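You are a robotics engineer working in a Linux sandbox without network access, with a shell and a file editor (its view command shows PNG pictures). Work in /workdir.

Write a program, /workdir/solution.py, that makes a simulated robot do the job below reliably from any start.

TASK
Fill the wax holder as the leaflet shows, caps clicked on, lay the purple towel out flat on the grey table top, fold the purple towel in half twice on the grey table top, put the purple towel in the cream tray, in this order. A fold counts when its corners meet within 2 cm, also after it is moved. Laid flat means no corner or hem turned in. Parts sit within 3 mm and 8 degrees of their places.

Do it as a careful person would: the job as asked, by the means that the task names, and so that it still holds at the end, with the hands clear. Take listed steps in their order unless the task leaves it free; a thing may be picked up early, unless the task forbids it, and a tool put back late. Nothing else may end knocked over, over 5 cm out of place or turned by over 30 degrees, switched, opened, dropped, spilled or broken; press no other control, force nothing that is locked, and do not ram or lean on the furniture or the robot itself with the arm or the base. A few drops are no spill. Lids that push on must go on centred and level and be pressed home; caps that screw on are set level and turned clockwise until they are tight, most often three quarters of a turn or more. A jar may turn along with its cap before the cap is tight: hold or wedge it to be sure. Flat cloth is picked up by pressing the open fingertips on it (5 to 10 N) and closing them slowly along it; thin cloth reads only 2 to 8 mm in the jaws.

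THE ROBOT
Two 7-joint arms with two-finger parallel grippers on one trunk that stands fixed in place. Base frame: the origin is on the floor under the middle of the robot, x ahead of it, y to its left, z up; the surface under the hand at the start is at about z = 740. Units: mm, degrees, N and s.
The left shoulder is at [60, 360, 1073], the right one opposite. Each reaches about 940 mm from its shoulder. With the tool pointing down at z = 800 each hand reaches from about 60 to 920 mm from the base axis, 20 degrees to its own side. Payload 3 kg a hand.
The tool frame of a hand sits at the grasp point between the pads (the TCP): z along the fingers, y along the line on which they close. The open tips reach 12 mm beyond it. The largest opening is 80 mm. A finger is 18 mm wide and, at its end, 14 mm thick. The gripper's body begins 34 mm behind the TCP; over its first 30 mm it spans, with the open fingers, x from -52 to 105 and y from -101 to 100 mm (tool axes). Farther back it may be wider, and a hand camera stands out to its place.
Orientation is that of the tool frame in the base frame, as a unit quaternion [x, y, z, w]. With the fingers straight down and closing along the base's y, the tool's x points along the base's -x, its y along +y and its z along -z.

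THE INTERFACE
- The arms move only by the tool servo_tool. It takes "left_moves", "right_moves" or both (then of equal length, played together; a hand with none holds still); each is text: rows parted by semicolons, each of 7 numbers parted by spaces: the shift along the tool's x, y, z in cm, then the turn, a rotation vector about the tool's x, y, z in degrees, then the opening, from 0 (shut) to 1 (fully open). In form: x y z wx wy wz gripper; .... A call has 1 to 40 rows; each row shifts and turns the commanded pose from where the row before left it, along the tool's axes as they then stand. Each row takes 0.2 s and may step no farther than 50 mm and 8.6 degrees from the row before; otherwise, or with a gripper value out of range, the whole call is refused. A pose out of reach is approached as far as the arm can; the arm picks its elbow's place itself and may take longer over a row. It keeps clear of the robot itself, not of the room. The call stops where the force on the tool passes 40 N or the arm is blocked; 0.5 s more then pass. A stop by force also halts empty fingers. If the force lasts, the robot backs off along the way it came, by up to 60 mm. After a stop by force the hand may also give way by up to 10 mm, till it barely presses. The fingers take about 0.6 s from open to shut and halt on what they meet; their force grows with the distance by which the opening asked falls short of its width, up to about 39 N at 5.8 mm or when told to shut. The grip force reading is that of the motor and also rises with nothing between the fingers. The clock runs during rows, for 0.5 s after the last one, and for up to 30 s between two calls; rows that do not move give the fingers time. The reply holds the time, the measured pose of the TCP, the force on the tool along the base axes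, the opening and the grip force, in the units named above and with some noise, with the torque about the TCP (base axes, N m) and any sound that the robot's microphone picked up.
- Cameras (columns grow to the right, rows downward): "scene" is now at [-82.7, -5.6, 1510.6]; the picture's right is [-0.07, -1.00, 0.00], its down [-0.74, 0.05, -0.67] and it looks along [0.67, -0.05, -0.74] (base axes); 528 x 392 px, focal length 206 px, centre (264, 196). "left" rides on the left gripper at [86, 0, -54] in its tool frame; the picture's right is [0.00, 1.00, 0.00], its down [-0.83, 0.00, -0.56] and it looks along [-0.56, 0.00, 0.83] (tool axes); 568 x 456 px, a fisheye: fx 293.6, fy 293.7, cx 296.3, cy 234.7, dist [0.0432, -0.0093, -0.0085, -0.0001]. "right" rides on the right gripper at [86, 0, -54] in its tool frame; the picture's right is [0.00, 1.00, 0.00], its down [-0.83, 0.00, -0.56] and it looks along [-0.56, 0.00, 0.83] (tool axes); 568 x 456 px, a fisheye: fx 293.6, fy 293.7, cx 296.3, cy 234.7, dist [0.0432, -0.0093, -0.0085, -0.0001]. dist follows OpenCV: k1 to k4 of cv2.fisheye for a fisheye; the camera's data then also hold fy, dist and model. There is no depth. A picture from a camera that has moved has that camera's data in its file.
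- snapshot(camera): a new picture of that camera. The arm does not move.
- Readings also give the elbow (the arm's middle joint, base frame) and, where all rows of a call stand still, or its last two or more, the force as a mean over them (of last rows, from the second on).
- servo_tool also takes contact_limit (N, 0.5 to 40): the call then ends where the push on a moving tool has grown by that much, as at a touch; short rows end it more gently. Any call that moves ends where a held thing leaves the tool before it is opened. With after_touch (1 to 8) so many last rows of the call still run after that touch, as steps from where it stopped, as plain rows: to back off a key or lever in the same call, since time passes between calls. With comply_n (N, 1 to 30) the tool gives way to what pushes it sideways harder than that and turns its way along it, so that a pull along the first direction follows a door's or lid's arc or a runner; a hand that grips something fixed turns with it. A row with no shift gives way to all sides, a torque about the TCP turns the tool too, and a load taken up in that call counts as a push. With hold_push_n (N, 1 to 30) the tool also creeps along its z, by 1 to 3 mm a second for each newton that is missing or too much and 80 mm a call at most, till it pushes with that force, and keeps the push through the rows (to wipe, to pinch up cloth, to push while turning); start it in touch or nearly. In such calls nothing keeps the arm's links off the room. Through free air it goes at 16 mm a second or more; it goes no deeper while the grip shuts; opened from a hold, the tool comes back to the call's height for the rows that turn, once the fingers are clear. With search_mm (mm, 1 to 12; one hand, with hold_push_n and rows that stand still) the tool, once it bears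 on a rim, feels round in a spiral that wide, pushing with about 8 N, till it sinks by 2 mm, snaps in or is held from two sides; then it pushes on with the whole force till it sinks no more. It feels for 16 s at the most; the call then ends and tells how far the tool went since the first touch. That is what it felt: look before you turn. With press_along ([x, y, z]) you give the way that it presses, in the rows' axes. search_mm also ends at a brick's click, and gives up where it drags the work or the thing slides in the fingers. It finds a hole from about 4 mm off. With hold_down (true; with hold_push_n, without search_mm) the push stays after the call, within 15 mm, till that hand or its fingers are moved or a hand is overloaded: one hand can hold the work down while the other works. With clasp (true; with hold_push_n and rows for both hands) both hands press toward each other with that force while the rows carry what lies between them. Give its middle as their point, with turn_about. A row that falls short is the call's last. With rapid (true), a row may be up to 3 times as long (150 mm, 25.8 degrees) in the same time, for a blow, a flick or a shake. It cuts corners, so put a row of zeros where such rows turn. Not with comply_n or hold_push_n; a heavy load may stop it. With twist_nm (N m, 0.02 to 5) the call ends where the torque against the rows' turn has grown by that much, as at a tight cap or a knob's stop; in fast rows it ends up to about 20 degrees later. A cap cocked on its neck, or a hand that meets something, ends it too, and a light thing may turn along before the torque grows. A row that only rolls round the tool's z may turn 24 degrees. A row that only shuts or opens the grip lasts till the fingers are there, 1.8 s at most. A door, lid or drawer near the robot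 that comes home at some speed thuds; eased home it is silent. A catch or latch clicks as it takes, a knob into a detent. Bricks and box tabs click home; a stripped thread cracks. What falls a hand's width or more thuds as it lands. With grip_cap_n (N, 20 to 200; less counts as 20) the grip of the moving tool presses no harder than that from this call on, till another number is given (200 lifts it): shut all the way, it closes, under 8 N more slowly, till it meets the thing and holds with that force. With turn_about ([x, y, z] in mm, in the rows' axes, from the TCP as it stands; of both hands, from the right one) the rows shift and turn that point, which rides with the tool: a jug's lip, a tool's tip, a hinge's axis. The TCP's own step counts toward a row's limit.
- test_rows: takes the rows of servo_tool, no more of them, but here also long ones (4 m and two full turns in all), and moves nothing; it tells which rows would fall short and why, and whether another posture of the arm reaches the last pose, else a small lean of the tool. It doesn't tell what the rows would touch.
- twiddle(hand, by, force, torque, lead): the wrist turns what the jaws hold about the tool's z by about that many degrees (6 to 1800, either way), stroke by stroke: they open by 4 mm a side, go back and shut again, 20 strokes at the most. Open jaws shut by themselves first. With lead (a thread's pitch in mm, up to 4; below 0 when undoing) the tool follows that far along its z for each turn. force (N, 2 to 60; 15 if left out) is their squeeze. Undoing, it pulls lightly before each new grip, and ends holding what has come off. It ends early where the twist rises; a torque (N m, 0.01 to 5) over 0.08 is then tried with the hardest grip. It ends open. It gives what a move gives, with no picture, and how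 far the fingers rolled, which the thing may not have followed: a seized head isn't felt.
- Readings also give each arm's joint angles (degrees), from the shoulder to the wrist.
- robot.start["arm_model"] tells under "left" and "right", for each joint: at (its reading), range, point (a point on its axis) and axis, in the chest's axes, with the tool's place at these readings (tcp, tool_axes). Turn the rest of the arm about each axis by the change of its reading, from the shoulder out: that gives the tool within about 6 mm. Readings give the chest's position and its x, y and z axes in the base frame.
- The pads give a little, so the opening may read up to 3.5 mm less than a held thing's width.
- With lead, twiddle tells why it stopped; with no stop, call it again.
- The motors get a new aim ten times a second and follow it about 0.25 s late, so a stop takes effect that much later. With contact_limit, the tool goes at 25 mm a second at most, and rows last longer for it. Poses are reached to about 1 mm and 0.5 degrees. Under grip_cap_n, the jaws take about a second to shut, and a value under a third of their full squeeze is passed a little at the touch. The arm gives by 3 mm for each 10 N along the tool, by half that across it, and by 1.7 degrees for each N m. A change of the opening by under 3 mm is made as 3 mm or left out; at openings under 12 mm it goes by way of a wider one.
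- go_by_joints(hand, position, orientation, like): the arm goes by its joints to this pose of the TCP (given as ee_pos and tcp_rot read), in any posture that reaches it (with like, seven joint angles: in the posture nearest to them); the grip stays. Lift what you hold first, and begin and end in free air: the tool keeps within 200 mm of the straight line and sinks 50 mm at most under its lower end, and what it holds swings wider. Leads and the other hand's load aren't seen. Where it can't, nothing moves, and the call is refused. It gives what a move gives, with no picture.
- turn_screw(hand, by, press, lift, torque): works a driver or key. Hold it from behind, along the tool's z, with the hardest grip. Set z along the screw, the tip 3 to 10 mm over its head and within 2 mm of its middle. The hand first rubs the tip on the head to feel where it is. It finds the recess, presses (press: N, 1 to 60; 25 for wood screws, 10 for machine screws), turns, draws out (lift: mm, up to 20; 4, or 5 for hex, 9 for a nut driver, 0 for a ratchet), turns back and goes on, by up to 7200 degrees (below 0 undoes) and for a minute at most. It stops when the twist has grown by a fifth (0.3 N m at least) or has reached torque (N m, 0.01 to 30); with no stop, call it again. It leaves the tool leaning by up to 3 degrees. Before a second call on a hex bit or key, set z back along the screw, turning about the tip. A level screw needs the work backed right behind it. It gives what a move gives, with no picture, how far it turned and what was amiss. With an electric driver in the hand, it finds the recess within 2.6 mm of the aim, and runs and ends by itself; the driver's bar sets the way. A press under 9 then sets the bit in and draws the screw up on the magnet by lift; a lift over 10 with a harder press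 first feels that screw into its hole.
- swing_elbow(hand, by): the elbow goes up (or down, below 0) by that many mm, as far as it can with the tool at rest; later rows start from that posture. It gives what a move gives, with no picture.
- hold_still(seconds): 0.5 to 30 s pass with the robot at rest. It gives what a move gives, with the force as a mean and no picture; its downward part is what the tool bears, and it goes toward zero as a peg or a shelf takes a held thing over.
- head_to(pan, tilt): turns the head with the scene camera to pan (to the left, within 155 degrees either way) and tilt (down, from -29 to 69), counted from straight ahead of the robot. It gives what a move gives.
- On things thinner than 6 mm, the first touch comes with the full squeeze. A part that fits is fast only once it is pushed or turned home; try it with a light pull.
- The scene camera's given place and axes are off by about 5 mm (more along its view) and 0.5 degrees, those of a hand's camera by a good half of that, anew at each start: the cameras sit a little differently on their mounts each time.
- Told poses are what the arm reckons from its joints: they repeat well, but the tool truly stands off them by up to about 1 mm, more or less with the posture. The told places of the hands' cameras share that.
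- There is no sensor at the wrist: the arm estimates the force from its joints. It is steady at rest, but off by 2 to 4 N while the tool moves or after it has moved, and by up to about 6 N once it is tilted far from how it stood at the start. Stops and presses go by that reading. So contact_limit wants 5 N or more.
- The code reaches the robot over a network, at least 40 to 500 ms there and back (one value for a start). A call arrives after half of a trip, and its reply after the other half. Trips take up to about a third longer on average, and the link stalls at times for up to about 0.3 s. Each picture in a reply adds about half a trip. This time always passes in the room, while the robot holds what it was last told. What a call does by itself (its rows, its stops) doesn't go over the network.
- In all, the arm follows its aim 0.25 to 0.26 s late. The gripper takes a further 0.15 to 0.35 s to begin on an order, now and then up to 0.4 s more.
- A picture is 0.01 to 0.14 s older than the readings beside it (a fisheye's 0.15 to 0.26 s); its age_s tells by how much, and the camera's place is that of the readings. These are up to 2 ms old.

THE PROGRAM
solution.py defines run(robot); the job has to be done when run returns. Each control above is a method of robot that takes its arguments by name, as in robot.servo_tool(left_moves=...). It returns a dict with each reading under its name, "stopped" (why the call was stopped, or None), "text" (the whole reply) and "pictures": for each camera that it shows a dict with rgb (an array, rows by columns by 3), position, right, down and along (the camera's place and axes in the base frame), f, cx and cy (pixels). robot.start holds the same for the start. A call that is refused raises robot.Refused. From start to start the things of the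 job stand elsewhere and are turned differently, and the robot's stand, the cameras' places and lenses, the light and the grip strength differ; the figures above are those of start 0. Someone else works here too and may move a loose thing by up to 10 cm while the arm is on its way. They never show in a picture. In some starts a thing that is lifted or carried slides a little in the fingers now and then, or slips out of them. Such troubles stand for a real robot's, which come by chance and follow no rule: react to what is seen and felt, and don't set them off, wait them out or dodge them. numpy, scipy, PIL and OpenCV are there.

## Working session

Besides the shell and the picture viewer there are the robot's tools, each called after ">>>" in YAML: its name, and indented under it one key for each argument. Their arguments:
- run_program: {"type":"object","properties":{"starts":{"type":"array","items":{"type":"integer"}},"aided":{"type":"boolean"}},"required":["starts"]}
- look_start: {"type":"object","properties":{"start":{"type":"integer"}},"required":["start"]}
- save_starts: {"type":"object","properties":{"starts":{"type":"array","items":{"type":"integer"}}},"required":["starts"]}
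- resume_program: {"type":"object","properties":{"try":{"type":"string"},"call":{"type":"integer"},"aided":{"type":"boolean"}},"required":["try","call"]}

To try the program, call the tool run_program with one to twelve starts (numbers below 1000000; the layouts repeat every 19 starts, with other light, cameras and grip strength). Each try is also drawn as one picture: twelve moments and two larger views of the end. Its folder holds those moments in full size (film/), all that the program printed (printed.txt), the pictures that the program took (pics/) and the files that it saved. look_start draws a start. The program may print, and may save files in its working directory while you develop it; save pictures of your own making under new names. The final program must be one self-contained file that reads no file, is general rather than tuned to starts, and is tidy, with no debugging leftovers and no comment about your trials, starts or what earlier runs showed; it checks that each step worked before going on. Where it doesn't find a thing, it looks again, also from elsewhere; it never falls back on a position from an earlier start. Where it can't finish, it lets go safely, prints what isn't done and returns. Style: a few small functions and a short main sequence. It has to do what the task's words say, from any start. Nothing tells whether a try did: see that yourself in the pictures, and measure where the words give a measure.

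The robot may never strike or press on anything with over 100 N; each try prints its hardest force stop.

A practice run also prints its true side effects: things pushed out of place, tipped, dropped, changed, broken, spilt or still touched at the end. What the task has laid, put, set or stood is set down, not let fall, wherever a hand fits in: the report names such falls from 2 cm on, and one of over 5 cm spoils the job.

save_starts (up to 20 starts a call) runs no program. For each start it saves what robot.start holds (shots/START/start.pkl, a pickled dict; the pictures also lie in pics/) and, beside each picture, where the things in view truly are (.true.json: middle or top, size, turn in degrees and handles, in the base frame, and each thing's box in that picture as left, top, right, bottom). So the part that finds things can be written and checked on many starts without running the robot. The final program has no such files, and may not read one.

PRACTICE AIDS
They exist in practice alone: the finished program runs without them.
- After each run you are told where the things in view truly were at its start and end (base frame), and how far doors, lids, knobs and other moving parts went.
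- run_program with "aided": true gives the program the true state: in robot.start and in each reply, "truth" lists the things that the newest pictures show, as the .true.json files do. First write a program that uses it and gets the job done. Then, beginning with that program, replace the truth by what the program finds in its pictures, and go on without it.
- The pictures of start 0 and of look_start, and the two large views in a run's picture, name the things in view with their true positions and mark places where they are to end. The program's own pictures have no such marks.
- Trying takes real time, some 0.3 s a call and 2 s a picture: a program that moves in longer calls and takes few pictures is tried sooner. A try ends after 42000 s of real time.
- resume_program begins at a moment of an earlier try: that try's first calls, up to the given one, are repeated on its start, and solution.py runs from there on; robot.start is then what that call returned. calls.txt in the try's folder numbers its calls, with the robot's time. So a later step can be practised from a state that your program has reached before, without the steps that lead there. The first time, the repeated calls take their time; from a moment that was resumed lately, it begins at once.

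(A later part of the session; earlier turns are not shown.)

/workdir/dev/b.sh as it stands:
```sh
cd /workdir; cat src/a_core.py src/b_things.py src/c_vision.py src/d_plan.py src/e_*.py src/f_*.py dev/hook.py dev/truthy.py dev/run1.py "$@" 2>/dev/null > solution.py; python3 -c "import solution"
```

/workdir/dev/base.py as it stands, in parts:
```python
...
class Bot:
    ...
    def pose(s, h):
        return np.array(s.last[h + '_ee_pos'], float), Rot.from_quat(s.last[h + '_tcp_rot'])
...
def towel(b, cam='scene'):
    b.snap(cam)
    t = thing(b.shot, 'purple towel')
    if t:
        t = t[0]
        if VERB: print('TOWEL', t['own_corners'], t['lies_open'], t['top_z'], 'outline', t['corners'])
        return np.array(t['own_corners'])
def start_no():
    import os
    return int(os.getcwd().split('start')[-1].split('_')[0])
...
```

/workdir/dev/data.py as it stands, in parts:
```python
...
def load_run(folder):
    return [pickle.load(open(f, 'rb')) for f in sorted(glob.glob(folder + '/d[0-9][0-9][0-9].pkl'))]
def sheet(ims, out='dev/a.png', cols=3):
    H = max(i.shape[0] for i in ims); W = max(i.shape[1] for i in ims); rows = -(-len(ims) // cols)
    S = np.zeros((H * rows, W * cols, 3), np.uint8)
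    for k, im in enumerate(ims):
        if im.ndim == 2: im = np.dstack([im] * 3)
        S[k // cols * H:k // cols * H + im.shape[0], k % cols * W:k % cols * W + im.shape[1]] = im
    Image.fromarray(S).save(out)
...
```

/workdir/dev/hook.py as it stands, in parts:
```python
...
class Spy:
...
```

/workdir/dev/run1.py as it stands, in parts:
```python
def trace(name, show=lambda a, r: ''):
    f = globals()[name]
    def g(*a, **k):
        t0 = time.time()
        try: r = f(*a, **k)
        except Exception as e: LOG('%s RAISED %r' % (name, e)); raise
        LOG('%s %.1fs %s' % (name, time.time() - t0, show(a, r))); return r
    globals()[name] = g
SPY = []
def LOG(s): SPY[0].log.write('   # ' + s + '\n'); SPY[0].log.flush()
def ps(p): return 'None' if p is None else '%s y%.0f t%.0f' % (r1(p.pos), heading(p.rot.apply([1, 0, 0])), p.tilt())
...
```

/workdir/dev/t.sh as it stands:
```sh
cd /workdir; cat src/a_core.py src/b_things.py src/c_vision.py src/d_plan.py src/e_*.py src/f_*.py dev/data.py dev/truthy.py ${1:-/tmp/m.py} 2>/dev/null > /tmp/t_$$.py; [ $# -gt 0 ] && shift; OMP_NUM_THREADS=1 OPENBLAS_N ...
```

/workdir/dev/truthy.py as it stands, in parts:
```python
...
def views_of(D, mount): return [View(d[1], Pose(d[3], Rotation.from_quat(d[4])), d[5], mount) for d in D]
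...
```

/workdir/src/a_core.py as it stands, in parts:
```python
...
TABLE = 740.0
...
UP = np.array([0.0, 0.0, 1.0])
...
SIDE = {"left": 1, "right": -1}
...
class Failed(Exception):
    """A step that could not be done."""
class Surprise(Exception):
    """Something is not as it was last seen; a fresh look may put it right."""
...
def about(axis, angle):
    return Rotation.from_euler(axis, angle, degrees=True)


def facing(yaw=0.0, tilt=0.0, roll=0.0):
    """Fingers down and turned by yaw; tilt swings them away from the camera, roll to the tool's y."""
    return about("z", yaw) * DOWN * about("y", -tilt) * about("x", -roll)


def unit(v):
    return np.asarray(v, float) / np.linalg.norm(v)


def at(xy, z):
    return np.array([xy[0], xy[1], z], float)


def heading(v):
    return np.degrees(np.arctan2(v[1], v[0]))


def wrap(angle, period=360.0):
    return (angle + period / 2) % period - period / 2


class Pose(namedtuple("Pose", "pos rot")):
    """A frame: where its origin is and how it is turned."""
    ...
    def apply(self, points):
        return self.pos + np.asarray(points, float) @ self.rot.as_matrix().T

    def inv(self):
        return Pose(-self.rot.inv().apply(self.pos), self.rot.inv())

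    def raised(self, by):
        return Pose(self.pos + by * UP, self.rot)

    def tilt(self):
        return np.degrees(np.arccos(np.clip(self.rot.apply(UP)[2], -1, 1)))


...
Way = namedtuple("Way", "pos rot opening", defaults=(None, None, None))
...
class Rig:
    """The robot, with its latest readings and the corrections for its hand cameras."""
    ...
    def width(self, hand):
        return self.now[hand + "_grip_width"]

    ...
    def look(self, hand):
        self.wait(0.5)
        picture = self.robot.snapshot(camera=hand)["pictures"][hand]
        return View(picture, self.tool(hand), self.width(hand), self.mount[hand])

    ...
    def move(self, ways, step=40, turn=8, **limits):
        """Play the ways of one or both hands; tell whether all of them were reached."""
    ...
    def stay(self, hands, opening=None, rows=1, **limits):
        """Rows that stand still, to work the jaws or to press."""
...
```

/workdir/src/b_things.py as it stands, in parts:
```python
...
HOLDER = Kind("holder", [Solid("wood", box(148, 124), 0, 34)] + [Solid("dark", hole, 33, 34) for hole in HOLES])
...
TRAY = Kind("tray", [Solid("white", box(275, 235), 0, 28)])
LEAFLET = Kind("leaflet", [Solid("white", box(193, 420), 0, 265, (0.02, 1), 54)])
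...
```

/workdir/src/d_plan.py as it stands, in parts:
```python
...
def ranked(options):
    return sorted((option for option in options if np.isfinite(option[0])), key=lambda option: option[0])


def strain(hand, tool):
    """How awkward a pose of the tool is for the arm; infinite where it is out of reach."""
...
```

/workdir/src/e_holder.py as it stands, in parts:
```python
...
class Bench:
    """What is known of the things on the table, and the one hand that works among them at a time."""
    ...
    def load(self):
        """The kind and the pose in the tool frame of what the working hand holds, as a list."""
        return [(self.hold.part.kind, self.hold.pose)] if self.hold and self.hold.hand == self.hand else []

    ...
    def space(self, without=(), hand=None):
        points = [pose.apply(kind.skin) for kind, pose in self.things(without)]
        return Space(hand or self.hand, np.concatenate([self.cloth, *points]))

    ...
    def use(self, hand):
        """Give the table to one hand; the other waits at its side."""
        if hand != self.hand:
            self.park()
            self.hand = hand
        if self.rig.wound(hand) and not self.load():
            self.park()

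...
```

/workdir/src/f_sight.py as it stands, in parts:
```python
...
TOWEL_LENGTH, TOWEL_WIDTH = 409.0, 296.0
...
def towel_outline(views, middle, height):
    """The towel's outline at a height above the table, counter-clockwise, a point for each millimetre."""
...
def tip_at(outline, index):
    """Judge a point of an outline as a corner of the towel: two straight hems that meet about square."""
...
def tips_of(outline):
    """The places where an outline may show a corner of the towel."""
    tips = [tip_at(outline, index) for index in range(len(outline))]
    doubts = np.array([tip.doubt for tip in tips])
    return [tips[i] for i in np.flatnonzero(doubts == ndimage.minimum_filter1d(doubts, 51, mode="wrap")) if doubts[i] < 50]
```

```bash
cd /workdir && cat >> src/f_sight.py <<'E'


def corners_in(outline):
    """The corners of an outline that is about a rectangle: near left, near right, far right, far left."""
    turn = about("z", wrap(cv2.minAreaRect(outline.astype(np.float32))[2], 90)).as_matrix()[:2, :2]
    return outline[(outline @ turn @ np.array([[-1, -1, 1, 1], [1, -1, -1, 1]])).argmax(0)]


def sides_of(corners):
    """The lengths of the near, right, far and left sides."""
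    return np.linalg.norm(np.roll(corners, -1, 0) - corners, axis=1)


def ahead_of(corners):
    return unit(corners[2:].sum(0) - corners[:2].sum(0))


def lies_flat(outline):
    """Whether an outline is that of the whole towel, long side ahead, with no corner or hem turned in."""
    corners = corners_in(outline)
    whole = cv2.contourArea(outline.astype(np.float32)) > 0.955 * TOWEL_LENGTH * TOWEL_WIDTH
    square = all(tip_at(outline, np.linalg.norm(outline - corner, axis=1).argmin()).doubt < 25 for corner in corners)
    return whole and square and np.allclose(sides_of(corners), [TOWEL_WIDTH, TOWEL_LENGTH] * 2, atol=13)
E
cat > src/f_towel.py <<'E'


# ---------------------------------------------------------------- handling the towel

ACROSS = np.array([0.0, 1.0, 0.0])
PINCH_LEVEL = TABLE + 15
Pinch = namedtuple("Pinch", "cost hand tip tool")


def leaning(hand, pos, rot, axis=ACROSS):
    """A pose of the tool, leant about a level axis as little as lets the arm reach it with ease."""
    poses = [(abs(angle), Pose(pos, Rotation.from_rotvec(angle * axis, degrees=True) * rot)) for angle in range(-55, 56, 5)]
    return min(poses, key=lambda pose: 1.5 * pose[0] + strain(hand, pose[1]))[1]


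def lane_of(bench):
    """The right and left bounds of the free stretch of table between the tray and the holder."""
    return bench.tray.apply(TRAY.skin)[:, 1].max(), bench.holder.apply(HOLDER.skin)[:, 1].min()


def leaflet_foot(bench, y):
    """How far ahead the towel can lie at a place in the lane."""
    ends = bench.leaflet.apply(LEAFLET.solids[0].corners[[2, 1]])
    return np.interp([y - TOWEL_WIDTH / 2, y + TOWEL_WIDTH / 2], ends[:, 1], ends[:, 0]).min()


def towel_place(bench):
    """Where the middle of the flat towel's near hem is to lie."""
    right, left = lane_of(bench)
    y = min(max(0, right + 200), left - 215)
    return np.array([min(max(bench.corner[0] + 12, 265), leaflet_foot(bench, y) - TOWEL_LENGTH - 3), y])


def carry(bench, ways, **limits):
    """Move hands that hold the towel."""
    arrived = bench.rig.move(ways, **{"step": 18, **limits})
    if any(bench.rig.width(hand) < 1 for hand in ways):
        raise Surprise("the towel slipped out")
    return arrived


def overlook(bench, height=4):
    """Find the towel's outline with both hands above it."""
    rig = bench.rig
    for _ in range(3):
        middle, ways = bench.towel, {}
        for hand, side in SIDE.items():
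            above = at([np.clip(middle[0], 400, 720), middle[1] + 110 * side], 1000)
            ways[hand] = [Way(at(rig.pos(hand), max(rig.pos(hand)[2], 950))),
                          Way(*leaning(hand, above, facing(-90 * side, -10)), 80)]
        rig.move(ways)
        outline = towel_outline([rig.look(hand) for hand in SIDE], middle, height)
        bench.towel = (outline.min(0) + outline.max(0)) / 2
        if np.linalg.norm(bench.towel - middle) < 60:
            break
    return outline


def pinch(bench, tools, opening, push):
    """Press the open fingertips on the cloth and shut them along it."""
    rig = bench.rig
    rig.move({hand: [Way(*tool.raised(30), opening)] for hand, tool in tools.items()}, step=25)
    rig.move({hand: [Way(*tool)] for hand, tool in tools.items()}, step=5, contact_limit=10)
    rig.stay(list(tools), rows=4, hold_push_n=push)
    if not any(rig.stay(list(tools), 0, hold_push_n=push) for _ in range(3)):
        raise Surprise("the jaws don't shut on the towel")
    carry(bench, {hand: [Way(tool.pos + 22 * UP)] for hand, tool in tools.items()})


def corner_pinch(bench, hand, tip):
    """How a hand takes a corner: a little inside the tip, closing across it."""
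    options = []
    for turn in range(-90, 91, 15):
        rot = facing(heading(tip.outward) + 180 + turn)
        tool = leaning(hand, at(tip.point - 23 * tip.outward, PINCH_LEVEL), rot, rot.apply(ACROSS))
        cost = bench.space(hand=hand).cost(tool.raised(2), 48) + abs(turn) + (180 - tool.tilt()) / 2
        options.append(Pinch(cost / 8, hand, tip, tool))
    return min(options, key=lambda option: option.cost)


def choose_corners(bench, outline, luck):
    """The likeliest two corners of one hem, the far one first; failing that, one corner to draw the towel out by."""
    pinches = {hand: [corner_pinch(bench, hand, tip._replace(doubt=tip.doubt + luck())) for tip in tips_of(outline)]
               for hand in SIDE}
    options = [(one.cost + one.tip.doubt + 55, [one]) for hand in SIDE for one in pinches[hand]]
    for left, right in product(*pinches.values()):
        hem, span = (right.tip.index - left.tip.index) % len(outline), left.tip.point - right.tip.point
        if np.linalg.norm(span) > 130 and abs(wrap(heading(span) - 90)) < 115:
            cost = sum(one.cost + one.tip.doubt for one in (left, right)) + abs(hem - 285) / 8
            options.append((cost, sorted([left, right], key=lambda one: -one.tip.point[0])))
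    if not ranked(options):
        raise Failed("the towel can't be reached")
    return ranked(options)[0][1]


def take_corner(bench, plan):
    rig, hand = bench.rig, plan.hand
    hover = plan.tool.raised(95)
    if not rig.move({hand: [Way(at(hover.pos, 950), hover.rot, 48), Way(*hover)]}):
        raise Surprise("the hand did not arrive")
    outline = towel_outline([rig.look(hand)], plan.tip.point, 6)
    tips = [tip for tip in tips_of(outline) if np.linalg.norm(tip.point - plan.tip.point) < 40]
    if not tips:
        raise Surprise("the towel's corner is not where it was")
    tip = min(tips, key=lambda tip: tip.doubt + np.linalg.norm(tip.point - plan.tip.point) / 2)
    pinch(bench, {hand: Pose(at(tip.point - 23 * tip.outward, PINCH_LEVEL), plan.tool.rot)}, 48, 7)


def make_room(bench, hand, pivot):
    """Swing a held corner toward the hand's own side, about the corner that the other hand is to take."""
    tool = bench.rig.tool(hand)
    for angle in (20, 10):
        pos = at(pivot, 800) + 0.95 * about("z", angle * SIDE[hand]).apply(at(tool.pos[:2] - pivot, 0))
        if np.isfinite(bench.space(hand=hand).cost(Pose(pos, tool.rot), 20)):
            return carry(bench, {hand: [Way(pos)]})


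def abreast(hands, x, y, z, span):
    """Ways that hold the towel's corners side by side, their tips pointing outward and to the robot."""
    return {hand: Way(*leaning(hand, np.array([x, y + SIDE[hand] * span / 2, z]), facing(-45 * SIDE[hand])))
            for hand in hands}


def in_step(stops):
    """Each hand's ways, from a list of stops for the hands together."""
    return {hand: [stop[hand] for stop in stops] for hand in stops[0]}


def hang_and_lay(bench, hands):
    """Lift the held corners till the towel hangs, stretch the hem between them and lay the towel toward the robot."""
    rig, (x, y) = bench.rig, towel_place(bench)
    hang, span = np.clip(x + 200, 500, 620), 220 * (len(hands) - 1)
    carry(bench, in_step([{hand: Way(at(rig.pos(hand), 900)) for hand in hands}, abreast(hands, hang, y, 1180, span)]))
    if span:
        carry(bench, in_step([abreast(hands, hang, y, 1180, 290)]), step=2, contact_limit=5)
        span = rig.pos("left")[1] - rig.pos("right")[1] - 4
    course = [(400, 1180), (385, 1125), (235, 960), (95, 820), (25, 765)]
    carry(bench, in_step([abreast(hands, x + ahead, y, z, span) for ahead, z in course]), step=15)
    release(bench, hands, 32)
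    bench.towel = np.array([x + TOWEL_LENGTH / 2, y])


def release(bench, hands, opening, away=np.zeros(3)):
    rig = bench.rig
    rig.stay(hands, opening, rows=3)
    rig.move({hand: [Way(rig.pos(hand) + away + 80 * UP)] for hand in hands}, step=15)


def lay_flat(bench):
    """Lay the towel out, again if need be, till it is flat; return its outline."""
    rig, dice = bench.rig, np.random.default_rng(0)
    for attempt in range(10):
        outline = overlook(bench)
        if lies_flat(outline):
            return outline
        plans = choose_corners(bench, outline, lambda: dice.normal(0, attempt))
        bench.hand = "right" if plans[0].hand == "left" else "left"
        bench.use(plans[0].hand)
        take_corner(bench, plans[0])
        for second in plans[1:]:
            make_room(bench, plans[0].hand, second.tip.point)
            take_corner(bench, second)
        hang_and_lay(bench, [plan.hand for plan in plans])
    raise Failed("the towel does not lie flat")
E
cat > dev/tw.py <<'E'
def own(rig=None):
    t = [t for t in SPY[0].truth if 'towel' in t['name']]
    return (np.array(t[0]['own_corners']), t[0].get('lies_open')) if t else (None, None)
def ri(a): return str(np.round(np.asarray(a, float)).astype(int).tolist()).replace(' ', '')
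_ov = overlook
def overlook(bench, height=4):
    o = _ov(bench, height); c = corners_in(o); t, op = own()
    s = 'OVER d%03d seen %s sides %s area %.3f' % (SPY[0].k, ri(c), ri(sides_of(c)), cv2.contourArea(o.astype(np.float32)) / 409 / 296)
    if t is not None: s += ' own %s open %s' % (ri(t), op)
    print(s); LOG(s); return o
trace('choose_corners', lambda a, r: [(p.hand, '%.0f' % p.cost, '%.0f' % p.tip.doubt, ri(p.tip.point), ps(p.tool)) for p in r])
trace('lies_flat', lambda a, r: r)
for n in ('take_corner', 'pinch', 'hang_and_lay'): trace(n)
def resumed(robot, folder):
    SPY.append(Spy(robot)); rig = Rig(SPY[0]); bench = Bench(rig)
    st = pickle.load(open('../%s/state.pkl' % folder, 'rb'))
    P = lambda p: None if p is None else Pose(p[0], Rotation.from_quat(p[1]))
    bench.corner = np.array([st[0], 600.]) if np.ndim(st[0]) == 0 else st[0]
    bench.holder, bench.leaflet, bench.tray = map(P, st[1:4]); rig.mount.update(st[4])
    for p in bench.parts: p.placed = p.snapped = True
    bench.towel = np.array([bench.corner[0] + 190, bench.tray.pos[1] + 340])
    return bench
E
cat > dev/main2.py <<'E'
def run(robot):
    bench = resumed(robot, '036_start%d' % start_no())
    lay_flat(bench)
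E
sh dev/b.sh dev/tw.py dev/main2.py; for s in 134 136 137 141 147; do tail -1 runs/036_start$s/log.txt | cut -c1-60; python3 -c "
import pickle;print(pickle.load(open('runs/036_start$s/state.pkl','rb'))[-1])"; tail -1 runs/036_start$s/calls.txt | cut -c1-100; done
```

```text
217 go_by_joints {'hand': 'right', 'position': [479.8, -520.
217
217 383.1 s go_by_joints
214 go_by_joints {'hand': 'right', 'position': [479.9, -520.
214
214 428.7 s go_by_joints
245 go_by_joints {'hand': 'right', 'position': [480.1, -519.
245
245 418.3 s go_by_joints
317 go_by_joints {'hand': 'right', 'position': [477.9, -518.
317
317 590.4 s go_by_joints
214 go_by_joints {'hand': 'right', 'position': [481.2, -519.
214
214 373.7 s go_by_joints
```

>>> resume_program:
  try: "036_start147"
  call: 214
  aided: true

```text
start 147: the program crashed; ended at 410 s after 22 calls; force stops 0; side effects: wx towel is still touched; picture: runs/037_start147/film.png
truly, at the start (base frame, mm): wooden holder middle [586.0, 277.0, 757.0], turned 114.0 degrees; yellow wax cartridge middle [762.0, 263.0, 800.0], turned -47.0 degrees; pink wax cartridge middle [824.0, 201.0, 800.0], turned -55.0 degrees; green oil bottle middle [738.0, 435.0, 788.0], turned -162.0 degrees; blue talc shaker middle [825.0, 86.0, 780.0], turned 164.0 degrees; cartridge cap middle [727.0, 370.0, 753.0], turned -108.0 degrees; cartridge cap middle [829.0, 363.0, 753.0], turned 154.0 degrees; talc cap middle [831.0, 450.0, 748.0], turned -161.0 degrees; purple towel middle [686.0, -42.0, 771.0], its own corners [[611.0, -94.0, 743.0], [719.0, -42.0, 744.0], [796.0, 65.0, 756.0], [555.0, -4.0, 745.0]], 26% lying open; grey table top top [810.0, 0.0, 740.0], turned -90.0 degrees; cream tray inside top [615.0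, -335.0, 744.0], turned -90.0 degrees; cream tray middle [615.0, -335.0, 754.0], turned -90.0 degrees
truly, at the end (base frame, mm): wooden holder middle [587.0, 277.0, 757.0], turned 114.0 degrees; yellow wax cartridge middle [573.0, 231.0, 806.0], turned -66.0 degrees; pink wax cartridge middle [544.0, 296.0, 806.0], turned -66.0 degrees; green oil bottle middle [625.0, 254.0, 794.0], turned 84.0 degrees; blue talc shaker middle [597.0, 320.0, 786.0], turned 52.0 degrees; cartridge cap middle [544.0, 296.0, 859.0], turned -66.0 degrees; cartridge cap middle [573.0, 231.0, 859.0], turned 114.0 degrees; talc cap middle [597.0, 320.0, 825.0], turned 122.0 degrees; purple towel middle [682.0, -23.0, 771.0], its own corners [[612.0, -94.0, 743.0], [717.0, -43.0, 743.0], [757.0, 130.0, 796.0], [552.0, -11.0, 746.0]], 24% lying open; grey table top top [810.0, 0.0, 740.0], turned -90.0 degrees; cream tray inside top [615.0, -335.0, 744.0], turned -90.0 degrees; waxing leaflet middle [1032.0, 132.0, 873.0], turned -98.0 degrees; cream tray middle [615.0, -335.0, 754.0], turned -90.0 degrees
OVER d004 seen [[558,-4],[614,-93],[771,-73],[791,66]] sides [106,158,141,243] area 0.239 own [[611,-94,743],[719,-42,744],[796,65,756],[555,-4,745]] open 0.26
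Traceback (most recent call last):
  File "solution.py", line 1448, in run
    lay_flat(bench)
    ~~~~~~~~^^^^^^^
  File "solution.py", line 1338, in lay_flat
    take_corner(bench, second)
    ~~~~~~~~~~~^^^^^^^^^^^^^^^
  File "solution.py", line 1396, in g
    try: r = f(*a, **k)
             ~^^^^^^^^^
  File "solution.py", line 1276, in take_corner
    raise Surprise("the hand did not arrive")
<run_path>.Surprise: the hand did not arrive
```

```bash
cd /workdir && cut -c1-420 runs/037_start147/log.txt; ls runs/037_start147/film
```

```text
1 servo_tool {} | l n14 [624.6,130.6,999.5] F[0.8,0.9,0.7] w79.4/0.0 j[16,17,9,106,-13,62,-58] | r n14 [624.0,-90.0,1000.6] F[-1.1,-0.9,0.8] w80.0/0.0 j[21,20,8,102,-13,64,-55] t377.2 []
2 hold_still {'seconds': 0.5} t378.5 []
3 snapshot {'camera': 'left'} tNone 
   # look d001
4 hold_still {'seconds': 0.5} t380.0 []
5 snapshot {'camera': 'right'} tNone 
   # look d002
6 servo_tool {} | l n3 [676.8,90.7,1000.0] F[1.5,0.3,-0.1] w79.4/0.0 j[8,30,22,88,-21,70,-54] | r n3 [677.1,-129.6,1000.8] F[-0.4,0.2,-1.8] w80.0/0.3 j[18,25,6,94,-12,66,-62] t382.1 []
7 hold_still {'seconds': 0.5} t383.4 []
8 snapshot {'camera': 'left'} tNone 
   # look d003
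9 hold_still {'seconds': 0.5} t384.9 []
10 snapshot {'camera': 'right'} tNone 
   # look d004
   # OVER d004 seen [[558,-4],[614,-93],[771,-73],[791,66]] sides [106,158,141,243] area 0.239 own [[611,-94,743],[719,-42,744],[796,65,756],[555,-4,745]] open 0.26
   # lies_flat 0.0s False
   # choose_corners 0.7s [('left', '1', '16', '[795,63]', '[774.9,52.2,755.0] y27 t170'), ('right', '0', '12', '[558,-4]', '[579.5,-10.6,755.0] y162 t180')]
11 servo_tool {} | r n17 [478.3,-519.0,1060.5] F[-0.1,0.3,0.8] w80.0/0.0 j[-4,-17,-16,138,-5,59,-17] t390.2 []
12 go_by_joints {'hand': 'right', 'position': [478.3, -519.0, 1060.5], 'like': [0, 0, 0, 130, 0, 55, 0], 'orientation': [0.001999987000126749, 0.9999935000633743, 0.002999980500190123, 0.0]} t391.1 []
13 servo_tool {} | l n13 [776.2,51.7,851.0] F[1.0,-0.7,0.3] w47.5/0.1 j[9,58,24,68,-35,55,-111] t394.4 []
14 hold_still {'seconds': 0.5} t395.6 []
15 snapshot {'camera': 'left'} tNone 
   # look d005
16 servo_tool {} | l n3 [772.3,51.7,786.1] F[1.3,-0.2,0.3] w47.5/0.1 j[10,63,22,67,-36,50,-110] t397.3 []
17 servo_tool {'contact_limit': 10} | l n7 [772.2,51.5,756.9] F[0.6,0.9,3.4] w47.6/0.2 j[11,67,22,64,-37,49,-110] t399.4 []
18 servo_tool {'hold_push_n': 7} | l n4 [772.3,51.5,756.6] F[-1.3,0.8,6.5] w47.6/0.1 j[11,67,22,64,-37,49,-110] t400.9 []
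19 servo_tool {'hold_push_n': 7} | l n1 [772.8,51.5,756.4] F[1.0,1.0,7.5] w6.4/18.5 j[11,67,22,65,-37,48,-110] t404.1 []
20 servo_tool {} | l n2 [770.7,52.6,772.0] F[0.9,-0.1,-1.0] w6.2/18.2 j[10,65,22,66,-36,50,-110] t405.2 []
   # pinch 13.3s 
   # take_corner 16.2s 
21 servo_tool {} | l n5 [730.1,115.6,800.0] F[1.2,-1.5,-0.1] w6.2/18.4 j[2,50,22,90,-38,41,-108] t406.9 []
22 servo_tool {} | r n17 [572.9,-48.0,958.7] F[1.2,0.2,0.0] w48.0/0.0 j[19,17,12,114,-4,49,51] t410.4 ['right hand out of reach, approached as far as the arm can: row 14 (row 14: the arm would meet the other arm; short by 38.0 mm and 1.0 degrees)']
   # take_corner RAISED Surprise('the hand did not arrive')
00_0s.png
01_23s.png
02_46s.png
03_70s.png
04_94s.png
05_117s.png
06_142s.png
07_178s.png
08_223s.png
09_279s.png
10_328s.png
11_410s.png
```

View /workdir/runs/037_start147/film.png

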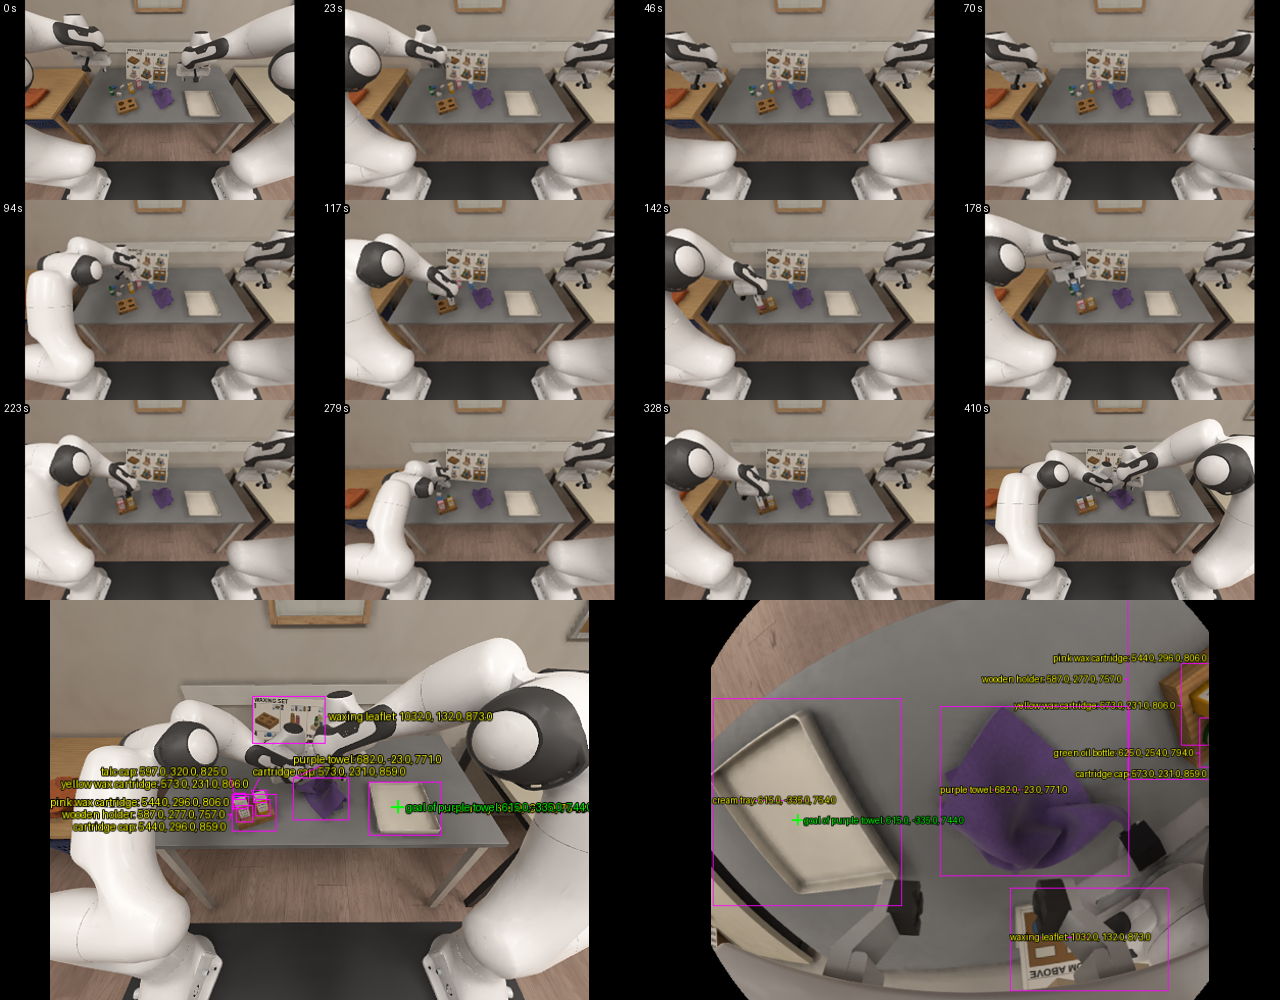

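```bash
cd /workdir && python3 - <<'E'
s=open('src/f_towel.py').read()
s=s.replace("key=lambda one: -one.tip.point[0])","key=lambda one: one.tip.point[0])").replace("the far one first","the near one first")
a=s.index("    tool = bench.rig.tool(hand)\n    for angle in (20"); b=s.index("def abreast")
s=s[:a]+'''    tool = bench.rig.tool(hand)
    hem = at(tool.pos[:2] - pivot, 0)
    for most in (35, 20):
        turn = about("z", np.clip(wrap(90 * SIDE[hand] - heading(hem)), -most, most))
        aside = leaning(hand, at(pivot, 830) + 0.93 * turn.apply(hem), turn * tool.rot)
        if np.isfinite(bench.space(hand=hand).cost(aside, 20)):
            return carry(bench, {hand: [Way(at(tool.pos[:2] - 0.07 * hem[:2], 815)), Way(*aside)]})


'''+s[b:]
open('src/f_towel.py','w').write(s)
E
sh dev/b.sh dev/tw.py dev/main2.py
```

```text
(no output)
```

>>> resume_program:
  try: "036_start147"
  call: 214
  aided: true

```text
start 147: the program crashed; ended at 410 s after 20 calls; force stops 0; side effects: none; picture: runs/038_start147/film.png
truly, at the start (base frame, mm): wooden holder middle [586.0, 277.0, 757.0], turned 114.0 degrees; yellow wax cartridge middle [762.0, 263.0, 800.0], turned -47.0 degrees; pink wax cartridge middle [824.0, 201.0, 800.0], turned -55.0 degrees; green oil bottle middle [738.0, 435.0, 788.0], turned -162.0 degrees; blue talc shaker middle [825.0, 86.0, 780.0], turned 164.0 degrees; cartridge cap middle [727.0, 370.0, 753.0], turned -108.0 degrees; cartridge cap middle [829.0, 363.0, 753.0], turned 154.0 degrees; talc cap middle [831.0, 450.0, 748.0], turned -161.0 degrees; purple towel middle [686.0, -42.0, 771.0], its own corners [[611.0, -94.0, 743.0], [719.0, -42.0, 744.0], [796.0, 65.0, 756.0], [555.0, -4.0, 745.0]],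 26% lying open; grey table top top [810.0, 0.0, 740.0], turned -90.0 degrees; cream tray inside top [615.0, -335.0, 744.0], turned -90.0 degrees; cream tray middle [615.0, -335.0, 754.0], turned -90.0 degrees
truly, at the end (base frame, mm): wooden holder middle [587.0, 277.0, 757.0], turned 114.0 degrees; yellow wax cartridge middle [573.0, 231.0, 806.0], turned -66.0 degrees; pink wax cartridge middle [544.0, 296.0, 806.0], turned -66.0 degrees; green oil bottle middle [625.0, 254.0, 794.0], turned 84.0 degrees; blue talc shaker middle [597.0, 320.0, 786.0], turned 52.0 degrees; cartridge cap middle [544.0, 296.0, 859.0], turned -66.0 degrees; cartridge cap middle [573.0, 231.0, 859.0], turned 114.0 degrees; talc cap middle [597.0, 320.0, 825.0], turned 122.0 degrees; purple towel middle [684.0, -41.0, 770.0], its own corners [[611.0, -94.0, 743.0], [719.0, -42.0, 744.0], [796.0, 64.0, 755.0], [548.0, -4.0, 744.0]], 26% lying open; grey table top top [810.0, 0.0, 740.0], turned -90.0 degrees; cream tray inside top [615.0, -335.0, 744.0], turned -90.0 degrees; cream tray middle [615.0, -335.0, 754.0], turned -90.0 degrees
OVER d004 seen [[558,-4],[614,-93],[771,-73],[792,66]] sides [106,158,141,244] area 0.239 own [[611,-94,743],[719,-42,744],[796,65,756],[555,-4,745]] open 0.26
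Traceback (most recent call last):
  File "solution.py", line 1450, in run
    lay_flat(bench)
    ~~~~~~~~^^^^^^^
  File "solution.py", line 1337, in lay_flat
    take_corner(bench, plans[0])
    ~~~~~~~~~~~^^^^^^^^^^^^^^^^^
  File "solution.py", line 1398, in g
    try: r = f(*a, **k)
             ~^^^^^^^^^
  File "solution.py", line 1282, in take_corner
    pinch(bench, {hand: Pose(at(tip.point - 23 * tip.outward, PINCH_LEVEL), plan.tool.rot)}, 48, 7)
    ~~~~~^^^^^^^^^^^^^^^^^^^^^^^^^^^^^^^^^^^^^^^^^^^^^^^^^^^^^^^^^^^^^^^^^^^^^^^^^^^^^^^^^^^^^^^^^^
  File "solution.py", line 1398, in g
    try: r = f(*a, **k)
             ~^^^^^^^^^
  File "solution.py", line 1243, in pinch
    carry(bench, {hand: [Way(tool.pos + 22 * UP)] for hand, tool in tools.items()})
    ~~~~~^^^^^^^^^^^^^^^^^^^^^^^^^^^^^^^^^^^^^^^^^^^^^^^^^^^^^^^^^^^^^^^^^^^^^^^^^^
  File "solution.py", line 1214, in carry
    raise Surprise("the towel slipped out")
<run_path>.Surprise: the towel slipped out
```

```bash
cd /workdir && cut -c1-300 runs/038_start147/log.txt | tail -12; cat > /tmp/m.py <<'E'
D = load_run('runs/038_start147'); V=views_of(D[-1:],D[-1][6])
o=towel_outline(V,np.array([558.,-4]),6); print([(round(t.doubt),t.point.round(),t.outward.round(2)) for t in tips_of(o)])
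im=Image.open('runs/038_start147/film.png'); a=np.array(im.convert('RGB'))[600:,640:]
sheet([V[0].rgb.clip(0,255).astype(np.uint8),a],cols=2)
E
sh dev/t.sh
```

```text
12 go_by_joints {'hand': 'left', 'position': [478.8, 519.7, 1058.7], 'like': [0, 0, 0, 130, 0, 55, 0], 'orientation': [-0.0019999940000270003, 0.9999970000135001, -0.0009999970000135001, 0.0009999970000135001]} t392.2 []
13 servo_tool {} | r n18 [580.1,-10.0,850.8] F[-0.4,-0.2,-0.1] w48.0/0.1 j[37,31,-4,110,3,39,50] t396.5 []
14 hold_still {'seconds': 0.5} t397.7 []
15 snapshot {'camera': 'right'} tNone 
   # look d005
16 servo_tool {} | r n3 [579.0,-9.2,785.4] F[0.4,0.5,0.1] w48.0/0.1 j[37,38,-3,109,3,33,50] t399.5 []
17 servo_tool {'contact_limit': 10} | r n7 [578.8,-9.3,756.6] F[-1.3,-1.1,5.5] w47.9/0.0 j[37,42,-2,108,3,30,50] t401.6 []
18 servo_tool {'hold_push_n': 7} | r n4 [579.0,-9.2,756.5] F[0.9,-0.7,4.6] w48.0/0.0 j[37,42,-2,108,4,30,50] t403.1 []
19 servo_tool {'hold_push_n': 7} | r n1 [579.5,-8.2,756.7] F[-2.1,-0.8,6.8] w0.0/2.2 j[37,42,-3,108,3,30,50] t408.8 []
20 servo_tool {} | r n2 [577.1,-11.1,773.4] F[-0.7,0.6,-1.2] w0.0/0.0 j[37,40,-3,109,3,32,50] t410.1 []
   # pinch RAISED Surprise('the towel slipped out')
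   # take_corner RAISED Surprise('the towel slipped out')
[(50, array([585., -52.]), array([0.82, 0.58])), (47, array([613., -92.]), array([-0.78, -0.63])), (25, array([ 647., -124.]), array([ 0.13, -0.99])), (48, array([ 770., -146.]), array([-0.36, -0.93])), (45, array([ 850., -173.]), array([-0.18, -0.98])), (46, array([ 885., -175.]), array([ 0.08, -1.  ])), (35, array([ 938., -158.]), array([ 0.82, -0.58])), (34, array([ 942., -126.]), array([0.92, 0.38])), (47, array([881., -37.]), array([0.83, 0.55])), (31, array([846.,   2.]), array([0.32, 0.95])), (48, array([779.,   2.]), array([0.07, 1.  ])), (34, array([784.,  68.]), array([ 0.98, -0.22])), (34, array([758.,  86.]), array([0.11, 0.99])), (46, array([672.,  55.]), array([-0.29,  0.96])), (42, array([629.,  41.]), array([-0.43,  0.9 ])), (13, array([557.,  -4.]), array([-0.97,  0.24]))]
```

View /workdir/dev/a.png

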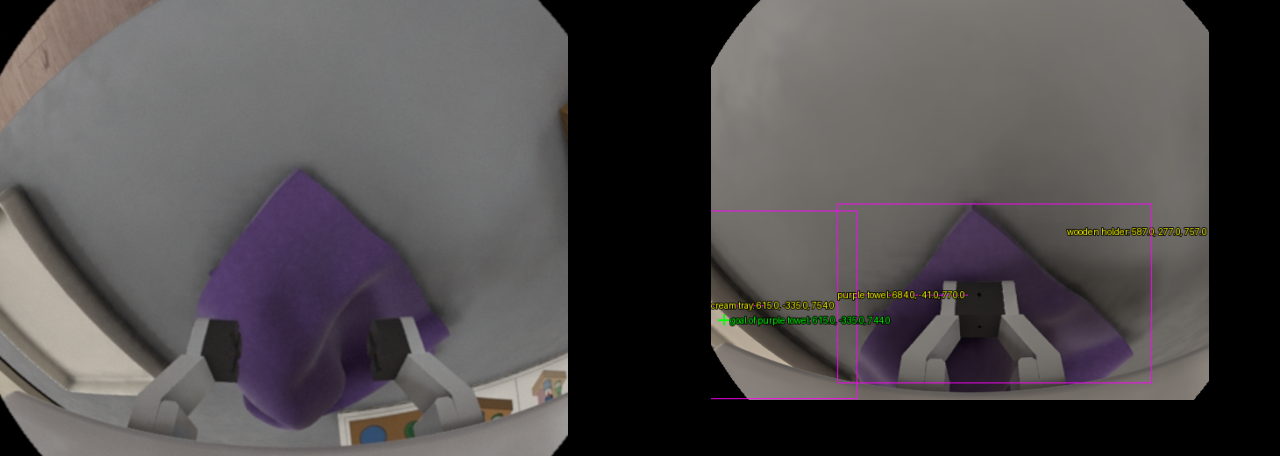

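```bash
cd /workdir && cat > dev/x1.py <<'E'
def truth_own(rig, cam='scene'):
    rig.robot.snapshot(camera=cam); return own()[0]
def run(robot):
    SPY.append(Spy(robot)); rig = Rig(SPY[0]); bench = Bench(rig)
    V = [(23, 48, 0, 7, 1), (23, 48, 0, 7, 10), (30, 48, 0, 7, 1), (30, 48, 0, 7, 10), (30, 48, 0, 10, 10), (22, 76, 0, 7, 1), (22, 76, 0, 7, 10), (30, 64, 0, 7, 1), (34, 80, 0, 7, 1),
         (20, 52, 90, 7, 1), (26, 64, 90, 7, 1), (24, 48, 45, 7, 1)]
    rig.move({h: [Way(np.array([480, -70 + 130 * s, 900.]), facing(-45 * s), 80)] for h, s in SIDE.items()})
    for inside, opening, turn, push, rows in V:
        c = truth_own(rig, 'left')
        near = c[np.argsort(c[:, 0])[:2]]; near = near[np.argsort(-near[:, 1])]
        tools = {}
        for (h, s), p in zip(SIDE.items(), near):
            out = unit([-1, s]); tools[h] = Pose(at(p[:2] - inside * out, PINCH_LEVEL), facing(-45 * s - turn * s * (1 if turn == 45 else -1) * (1 if turn != 90 else -1)))
        rig.move({h: [Way(*t.raised(60), opening), Way(*t.raised(30), opening)] for h, t in tools.items()}, step=25)
        rig.move({h: [Way(*t)] for h, t in tools.items()}, step=5, contact_limit=10)
        rig.stay(list(tools), rows=4, hold_push_n=push); z = [rig.pos(h)[2] for h in tools]
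        for k in range(3):
            rig.now = rig.robot.servo_tool(**{h + '_moves': '; '.join('0 0 0 0 0 0 %.3f' % g for g in np.linspace(opening / 80, 0, rows + 1)[1:]) for h in tools}, hold_push_n=push); rows = 1
            if not rig.now['stopped']: break
        rig.opening = {h: 0 for h in SIDE}
        rig.move({h: [Way(t.pos + 50 * UP)] for h, t in tools.items()}, step=15)
        c2 = truth_own(rig, 'left'); rig.look('right')
        w = [rig.width(h) for h in tools]; off = [rig.tool(h).inv().apply(c2[np.linalg.norm(c2 - rig.pos(h), axis=1).argmin()]) for h in tools]
        rig.move({h: [Way(t.pos + 10 * UP)] for h, t in tools.items()}, step=15)
        rig.stay(list(tools), 32, rows=3)
        rig.move({h: [Way(t.pos + 90 * UP)] for h, t in tools.items()}, step=15)
        c3 = truth_own(rig, 'left')
        print((inside, opening, turn, push), 'z', z, 'w', w, 'off', ri(off), 'moved', ri([c3[np.linalg.norm(c - p, axis=1).argmin()] - p for p in near]), own()[1])
E
sh dev/b.sh dev/tw.py dev/x1.py
```

```text
(no output)
```

>>> resume_program:
  try: "005_start0"
  call: 35
  aided: true

```text
refused: try: one of 036_start140, 036_start143, 036_start147, 036_start134, 036_start136, 036_start137, 036_start133, 036_start139, 036_start141, 036_start145, 037_start147, 038_start147
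```

```bash
cd /workdir && cat > dev/x1.py <<'E'
def truth_own(rig, cam='scene'):
    rig.robot.snapshot(camera=cam); return own()[0]
def run(robot):
    bench = resumed(robot, '036_start147'); rig = bench.rig; h = 'right'
    V = [(23, 48, 0, 7, 10), (30, 48, 0, 7, 1), (30, 48, 0, 7, 10), (30, 48, 0, 10, 10), (22, 76, 0, 7, 1), (30, 64, 0, 7, 1), (34, 80, 0, 7, 1),
         (20, 52, 90, 7, 1), (26, 64, 90, 7, 1), (24, 48, 45, 7, 1)]
    point, out = np.array([557., -4]), unit([-.97, .24])
    for inside, opening, turn, push, rows in V:
        rig.move({h: [Way(at(point - 23 * out, 850), facing(heading(out) + 180), 48)]})
        tip = min(tips_of(towel_outline([rig.look(h)], point, 5)), key=lambda t: t.doubt + np.linalg.norm(t.point - point))
        point, out = tip.point, tip.outward; p = own()[0][3]
        t = Pose(at(point - inside * out, PINCH_LEVEL), facing(heading(out) + 180 + turn))
        rig.move({h: [Way(*t.raised(80), opening), Way(*t.raised(30), opening)]}, step=25)
        rig.move({h: [Way(*t)]}, step=5, contact_limit=10)
        rig.stay([h], rows=4, hold_push_n=push); z = rig.pos(h)[2]; t0 = rig.now['time']; n = rows
        for k in range(3):
            rig.now = rig.robot.servo_tool(**{h + '_moves': '; '.join('0 0 0 0 0 0 %.3f' % g for g in np.linspace(opening / 80, 0, n + 1)[1:])}, hold_push_n=push); n = 1
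            if not rig.now['stopped']: break
        rig.opening[h] = 0; dt = rig.now['time'] - t0
        rig.move({h: [Way(t.pos + 40 * UP)]}, step=15)
        rig.look(h); w = rig.width(h); off = (rig.pos(h) - own()[0][3])
        rig.move({h: [Way(t.pos + 10 * UP)]}, step=15)
        rig.stay([h], 32, rows=3)
        rig.move({h: [Way(t.pos + 90 * UP)]}, step=15)
        rig.look(h)
        print((inside, opening, turn, push, rows), 'z', z, 'dt %.1f' % dt, 'w', w, 'off', ri(off), 'moved', ri(own()[0][3] - p), SPY[0].k)
E
sh dev/b.sh dev/tw.py dev/x1.py
```

```text
(no output)
```

>>> resume_program:
  try: "036_start147"
  call: 214
  aided: true

```text
start 147: the program ran to its end; ended at 605 s after 150 calls; force stops 0; side effects: none; picture: runs/039_start147/film.png
truly, at the start (base frame, mm): wooden holder middle [586.0, 277.0, 757.0], turned 114.0 degrees; yellow wax cartridge middle [762.0, 263.0, 800.0], turned -47.0 degrees; pink wax cartridge middle [824.0, 201.0, 800.0], turned -55.0 degrees; green oil bottle middle [738.0, 435.0, 788.0], turned -162.0 degrees; blue talc shaker middle [825.0, 86.0, 780.0], turned 164.0 degrees; cartridge cap middle [727.0, 370.0, 753.0], turned -108.0 degrees; cartridge cap middle [829.0, 363.0, 753.0], turned 154.0 degrees; talc cap middle [831.0, 450.0, 748.0], turned -161.0 degrees; purple towel middle [686.0, -42.0, 771.0], its own corners [[611.0, -94.0, 743.0], [719.0, -42.0, 744.0], [796.0, 65.0, 756.0], [555.0, -4.0, 745.0]], 26% lying open; grey table top top [810.0, 0.0, 740.0], turned -90.0 degrees; cream tray inside top [615.0, -335.0, 744.0], turned -90.0 degrees; cream tray middle [615.0, -335.0, 754.0], turned -90.0 degrees
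truly, at the end (base frame, mm): wooden holder middle [587.0, 277.0, 757.0], turned 114.0 degrees; yellow wax cartridge middle [573.0, 231.0, 806.0], turned -66.0 degrees; pink wax cartridge middle [544.0, 296.0, 806.0], turned -66.0 degrees; green oil bottle middle [625.0, 254.0, 794.0], turned 84.0 degrees; blue talc shaker middle [597.0, 320.0, 786.0], turned 52.0 degrees; cartridge cap middle [544.0, 296.0, 859.0], turned -66.0 degrees; cartridge cap middle [573.0, 231.0, 859.0], turned 114.0 degrees; talc cap middle [597.0, 320.0, 825.0], turned 122.0 degrees; purple towel middle [660.0, -42.0, 766.0], its own corners [[610.0, -94.0, 743.0], [719.0, -42.0, 744.0], [749.0, 86.0, 752.0], [495.0, 41.0, 743.0]], 33% lying open; grey table top top [810.0, 0.0, 740.0], turned -90.0 degrees; cream tray inside top [615.0, -335.0, 744.0], turned -90.0 degrees; cream tray middle [615.0, -335.0, 754.0], turned -90.0 degrees
solution.py:46: RuntimeWarning: invalid value encountered in divide
  return np.asarray(v, float) / np.linalg.norm(v)
(23, 48, 0, 7, 10) z 756.0 dt 3.3 w 0.0 off [30,-6,40] moved [-8,0,0] 3
(30, 48, 0, 7, 1) z 756.1 dt 2.7 w 4.1 off [31,-6,-1] moved [-8,-3,0] 6
(30, 48, 0, 7, 10) z 756.1 dt 6.1 w 4.2 off [24,-5,-8] moved [-10,-1,-2] 9
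(30, 48, 0, 10, 10) z 755.6 dt 4.5 w 4.3 off [24,-9,-7] moved [-4,1,0] 12
(22, 76, 0, 7, 1) z 752.6 dt 5.7 w 5.8 off [18,-2,7] moved [-2,-17,12] 15
(30, 64, 0, 7, 1) z 755.7 dt 5.7 w 6.1 off [34,-3,1] moved [-2,-10,11] 18
(34, 80, 0, 7, 1) z 755.0 dt 5.8 w 6.2 off [46,6,-15] moved [2,36,-23] 21
(20, 52, 90, 7, 1) z 758.1 dt 5.7 w 7.0 off [1,-4,13] moved [-11,13,11] 24
(26, 64, 90, 7, 1) z 756.0 dt 3.5 w 6.6 off [13,9,3] moved [-18,20,-11] 27
(24, 48, 45, 7, 1) z 755.7 dt 2.2 w 4.4 off [19,2,11] moved [1,6,0] 30
```

```bash
cd /workdir && sed -i 's/return np.asarray(v, float) \/ np.linalg.norm(v)/return np.asarray(v, float) \/ (np.linalg.norm(v) + 1e-12)/' src/a_core.py && sed -i 's/- 23 \* tip.outward/- 32 * tip.outward/; s/plan.tool.rot)}, 48, 7)/plan.tool.rot)}, 52, 7)/' src/f_towel.py && sh dev/b.sh dev/tw.py dev/main2.py
```

```text
(no output)
```

>>> resume_program:
  try: "036_start147"
  call: 214
  aided: true

```text
start 147: the program crashed; ended at 420 s after 24 calls; force stops 0; side effects: wx towel is still touched; picture: runs/040_start147/film.png
truly, at the start (base frame, mm): wooden holder middle [586.0, 277.0, 757.0], turned 114.0 degrees; yellow wax cartridge middle [762.0, 263.0, 800.0], turned -47.0 degrees; pink wax cartridge middle [824.0, 201.0, 800.0], turned -55.0 degrees; green oil bottle middle [738.0, 435.0, 788.0], turned -162.0 degrees; blue talc shaker middle [825.0, 86.0, 780.0], turned 164.0 degrees; cartridge cap middle [727.0, 370.0, 753.0], turned -108.0 degrees; cartridge cap middle [829.0, 363.0, 753.0], turned 154.0 degrees; talc cap middle [831.0, 450.0, 748.0], turned -161.0 degrees; purple towel middle [686.0, -42.0, 771.0], its own corners [[611.0, -94.0, 743.0], [719.0, -42.0, 744.0], [796.0, 65.0,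 756.0], [555.0, -4.0, 745.0]], 26% lying open; grey table top top [810.0, 0.0, 740.0], turned -90.0 degrees; cream tray inside top [615.0, -335.0, 744.0], turned -90.0 degrees; cream tray middle [615.0, -335.0, 754.0], turned -90.0 degrees
truly, at the end (base frame, mm): wooden holder middle [587.0, 277.0, 757.0], turned 114.0 degrees; yellow wax cartridge middle [573.0, 231.0, 806.0], turned -66.0 degrees; pink wax cartridge middle [544.0, 296.0, 806.0], turned -66.0 degrees; green oil bottle middle [625.0, 254.0, 794.0], turned 84.0 degrees; blue talc shaker middle [597.0, 320.0, 786.0], turned 52.0 degrees; cartridge cap middle [544.0, 296.0, 859.0], turned -66.0 degrees; cartridge cap middle [573.0, 231.0, 859.0], turned 114.0 degrees; talc cap middle [597.0, 320.0, 825.0], turned 122.0 degrees; purple towel middle [702.0, -66.0, 776.0], its own corners [[603.0, -75.0, 743.0], [719.0, -42.0, 743.0], [740.0, 73.0, 766.0], [656.0, -122.0, 830.0]], 21% lying open; grey table top top [810.0, 0.0, 740.0], turned -90.0 degrees; cream tray inside top [615.0, -335.0, 744.0], turned -90.0 degrees; cream tray middle [615.0, -335.0, 754.0], turned -90.0 degrees; waxing leaflet middle [1032.0, 132.0, 873.0], turned -98.0 degrees
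OVER d004 seen [[558,-3],[658,-116],[771,-73],[791,66]] sides [151,121,140,244] area 0.239 own [[611,-94,743],[719,-42,744],[796,65,756],[555,-4,745]] open 0.26
Traceback (most recent call last):
  File "solution.py", line 1450, in run
    lay_flat(bench)
    ~~~~~~~~^^^^^^^
  File "solution.py", line 1340, in lay_flat
    take_corner(bench, second)
    ~~~~~~~~~~~^^^^^^^^^^^^^^^
  File "solution.py", line 1398, in g
    try: r = f(*a, **k)
             ~^^^^^^^^^
  File "solution.py", line 1280, in take_corner
    raise Surprise("the towel's corner is not where it was")
<run_path>.Surprise: the towel's corner is not where it was
```

```bash
cd /workdir && cut -c1-300 runs/040_start147/log.txt | tail -14; cat > /tmp/m.py <<'E'
D = load_run('runs/040_start147'); V=views_of(D[-1:],D[-1][6])
im=Image.open('runs/040_start147/film.png'); a=np.array(im.convert('RGB'))[600:,640:]
sheet([V[0].rgb.clip(0,255).astype(np.uint8),a],cols=2)
E
sh dev/t.sh
```

```text
   # look d005
16 servo_tool {} | r n3 [588.0,-11.2,784.6] F[0.3,0.3,0.4] w52.0/0.0 j[37,39,-3,107,4,34,49] t399.5 []
17 servo_tool {'contact_limit': 10} | r n6 [586.9,-11.5,756.6] F[-1.0,-1.9,3.9] w52.0/0.2 j[36,43,-3,107,4,30,48] t401.4 []
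18 servo_tool {'hold_push_n': 7} | r n4 [587.1,-11.3,755.8] F[-2.2,-3.3,6.8] w51.8/0.1 j[36,43,-3,106,4,30,48] t402.9 []
19 servo_tool {'hold_push_n': 7} | r n1 [587.2,-11.2,756.0] F[-0.3,-2.2,6.7] w6.4/10.4 j[36,43,-3,107,4,30,48] t408.6 []
20 servo_tool {} | r n2 [586.4,-12.1,772.9] F[0.4,-0.5,0.2] w6.2/9.3 j[36,40,-3,108,4,32,49] t409.7 []
   # pinch 28.5s 
   # take_corner 31.7s 
21 servo_tool {} | r n10 [676.9,-105.8,831.1] F[0.3,-0.7,0.4] w4.7/31.5 j[20,39,2,100,-2,42,6] t412.6 []
22 servo_tool {} | l n23 [767.6,49.5,850.0] F[2.1,0.5,0.1] w47.5/0.1 j[16,56,13,67,-18,56,-120] t418.1 []
23 hold_still {'seconds': 0.5} t419.3 []
24 snapshot {'camera': 'left'} tNone 
   # look d006
   # take_corner RAISED Surprise("the towel's corner is not where it was")
```

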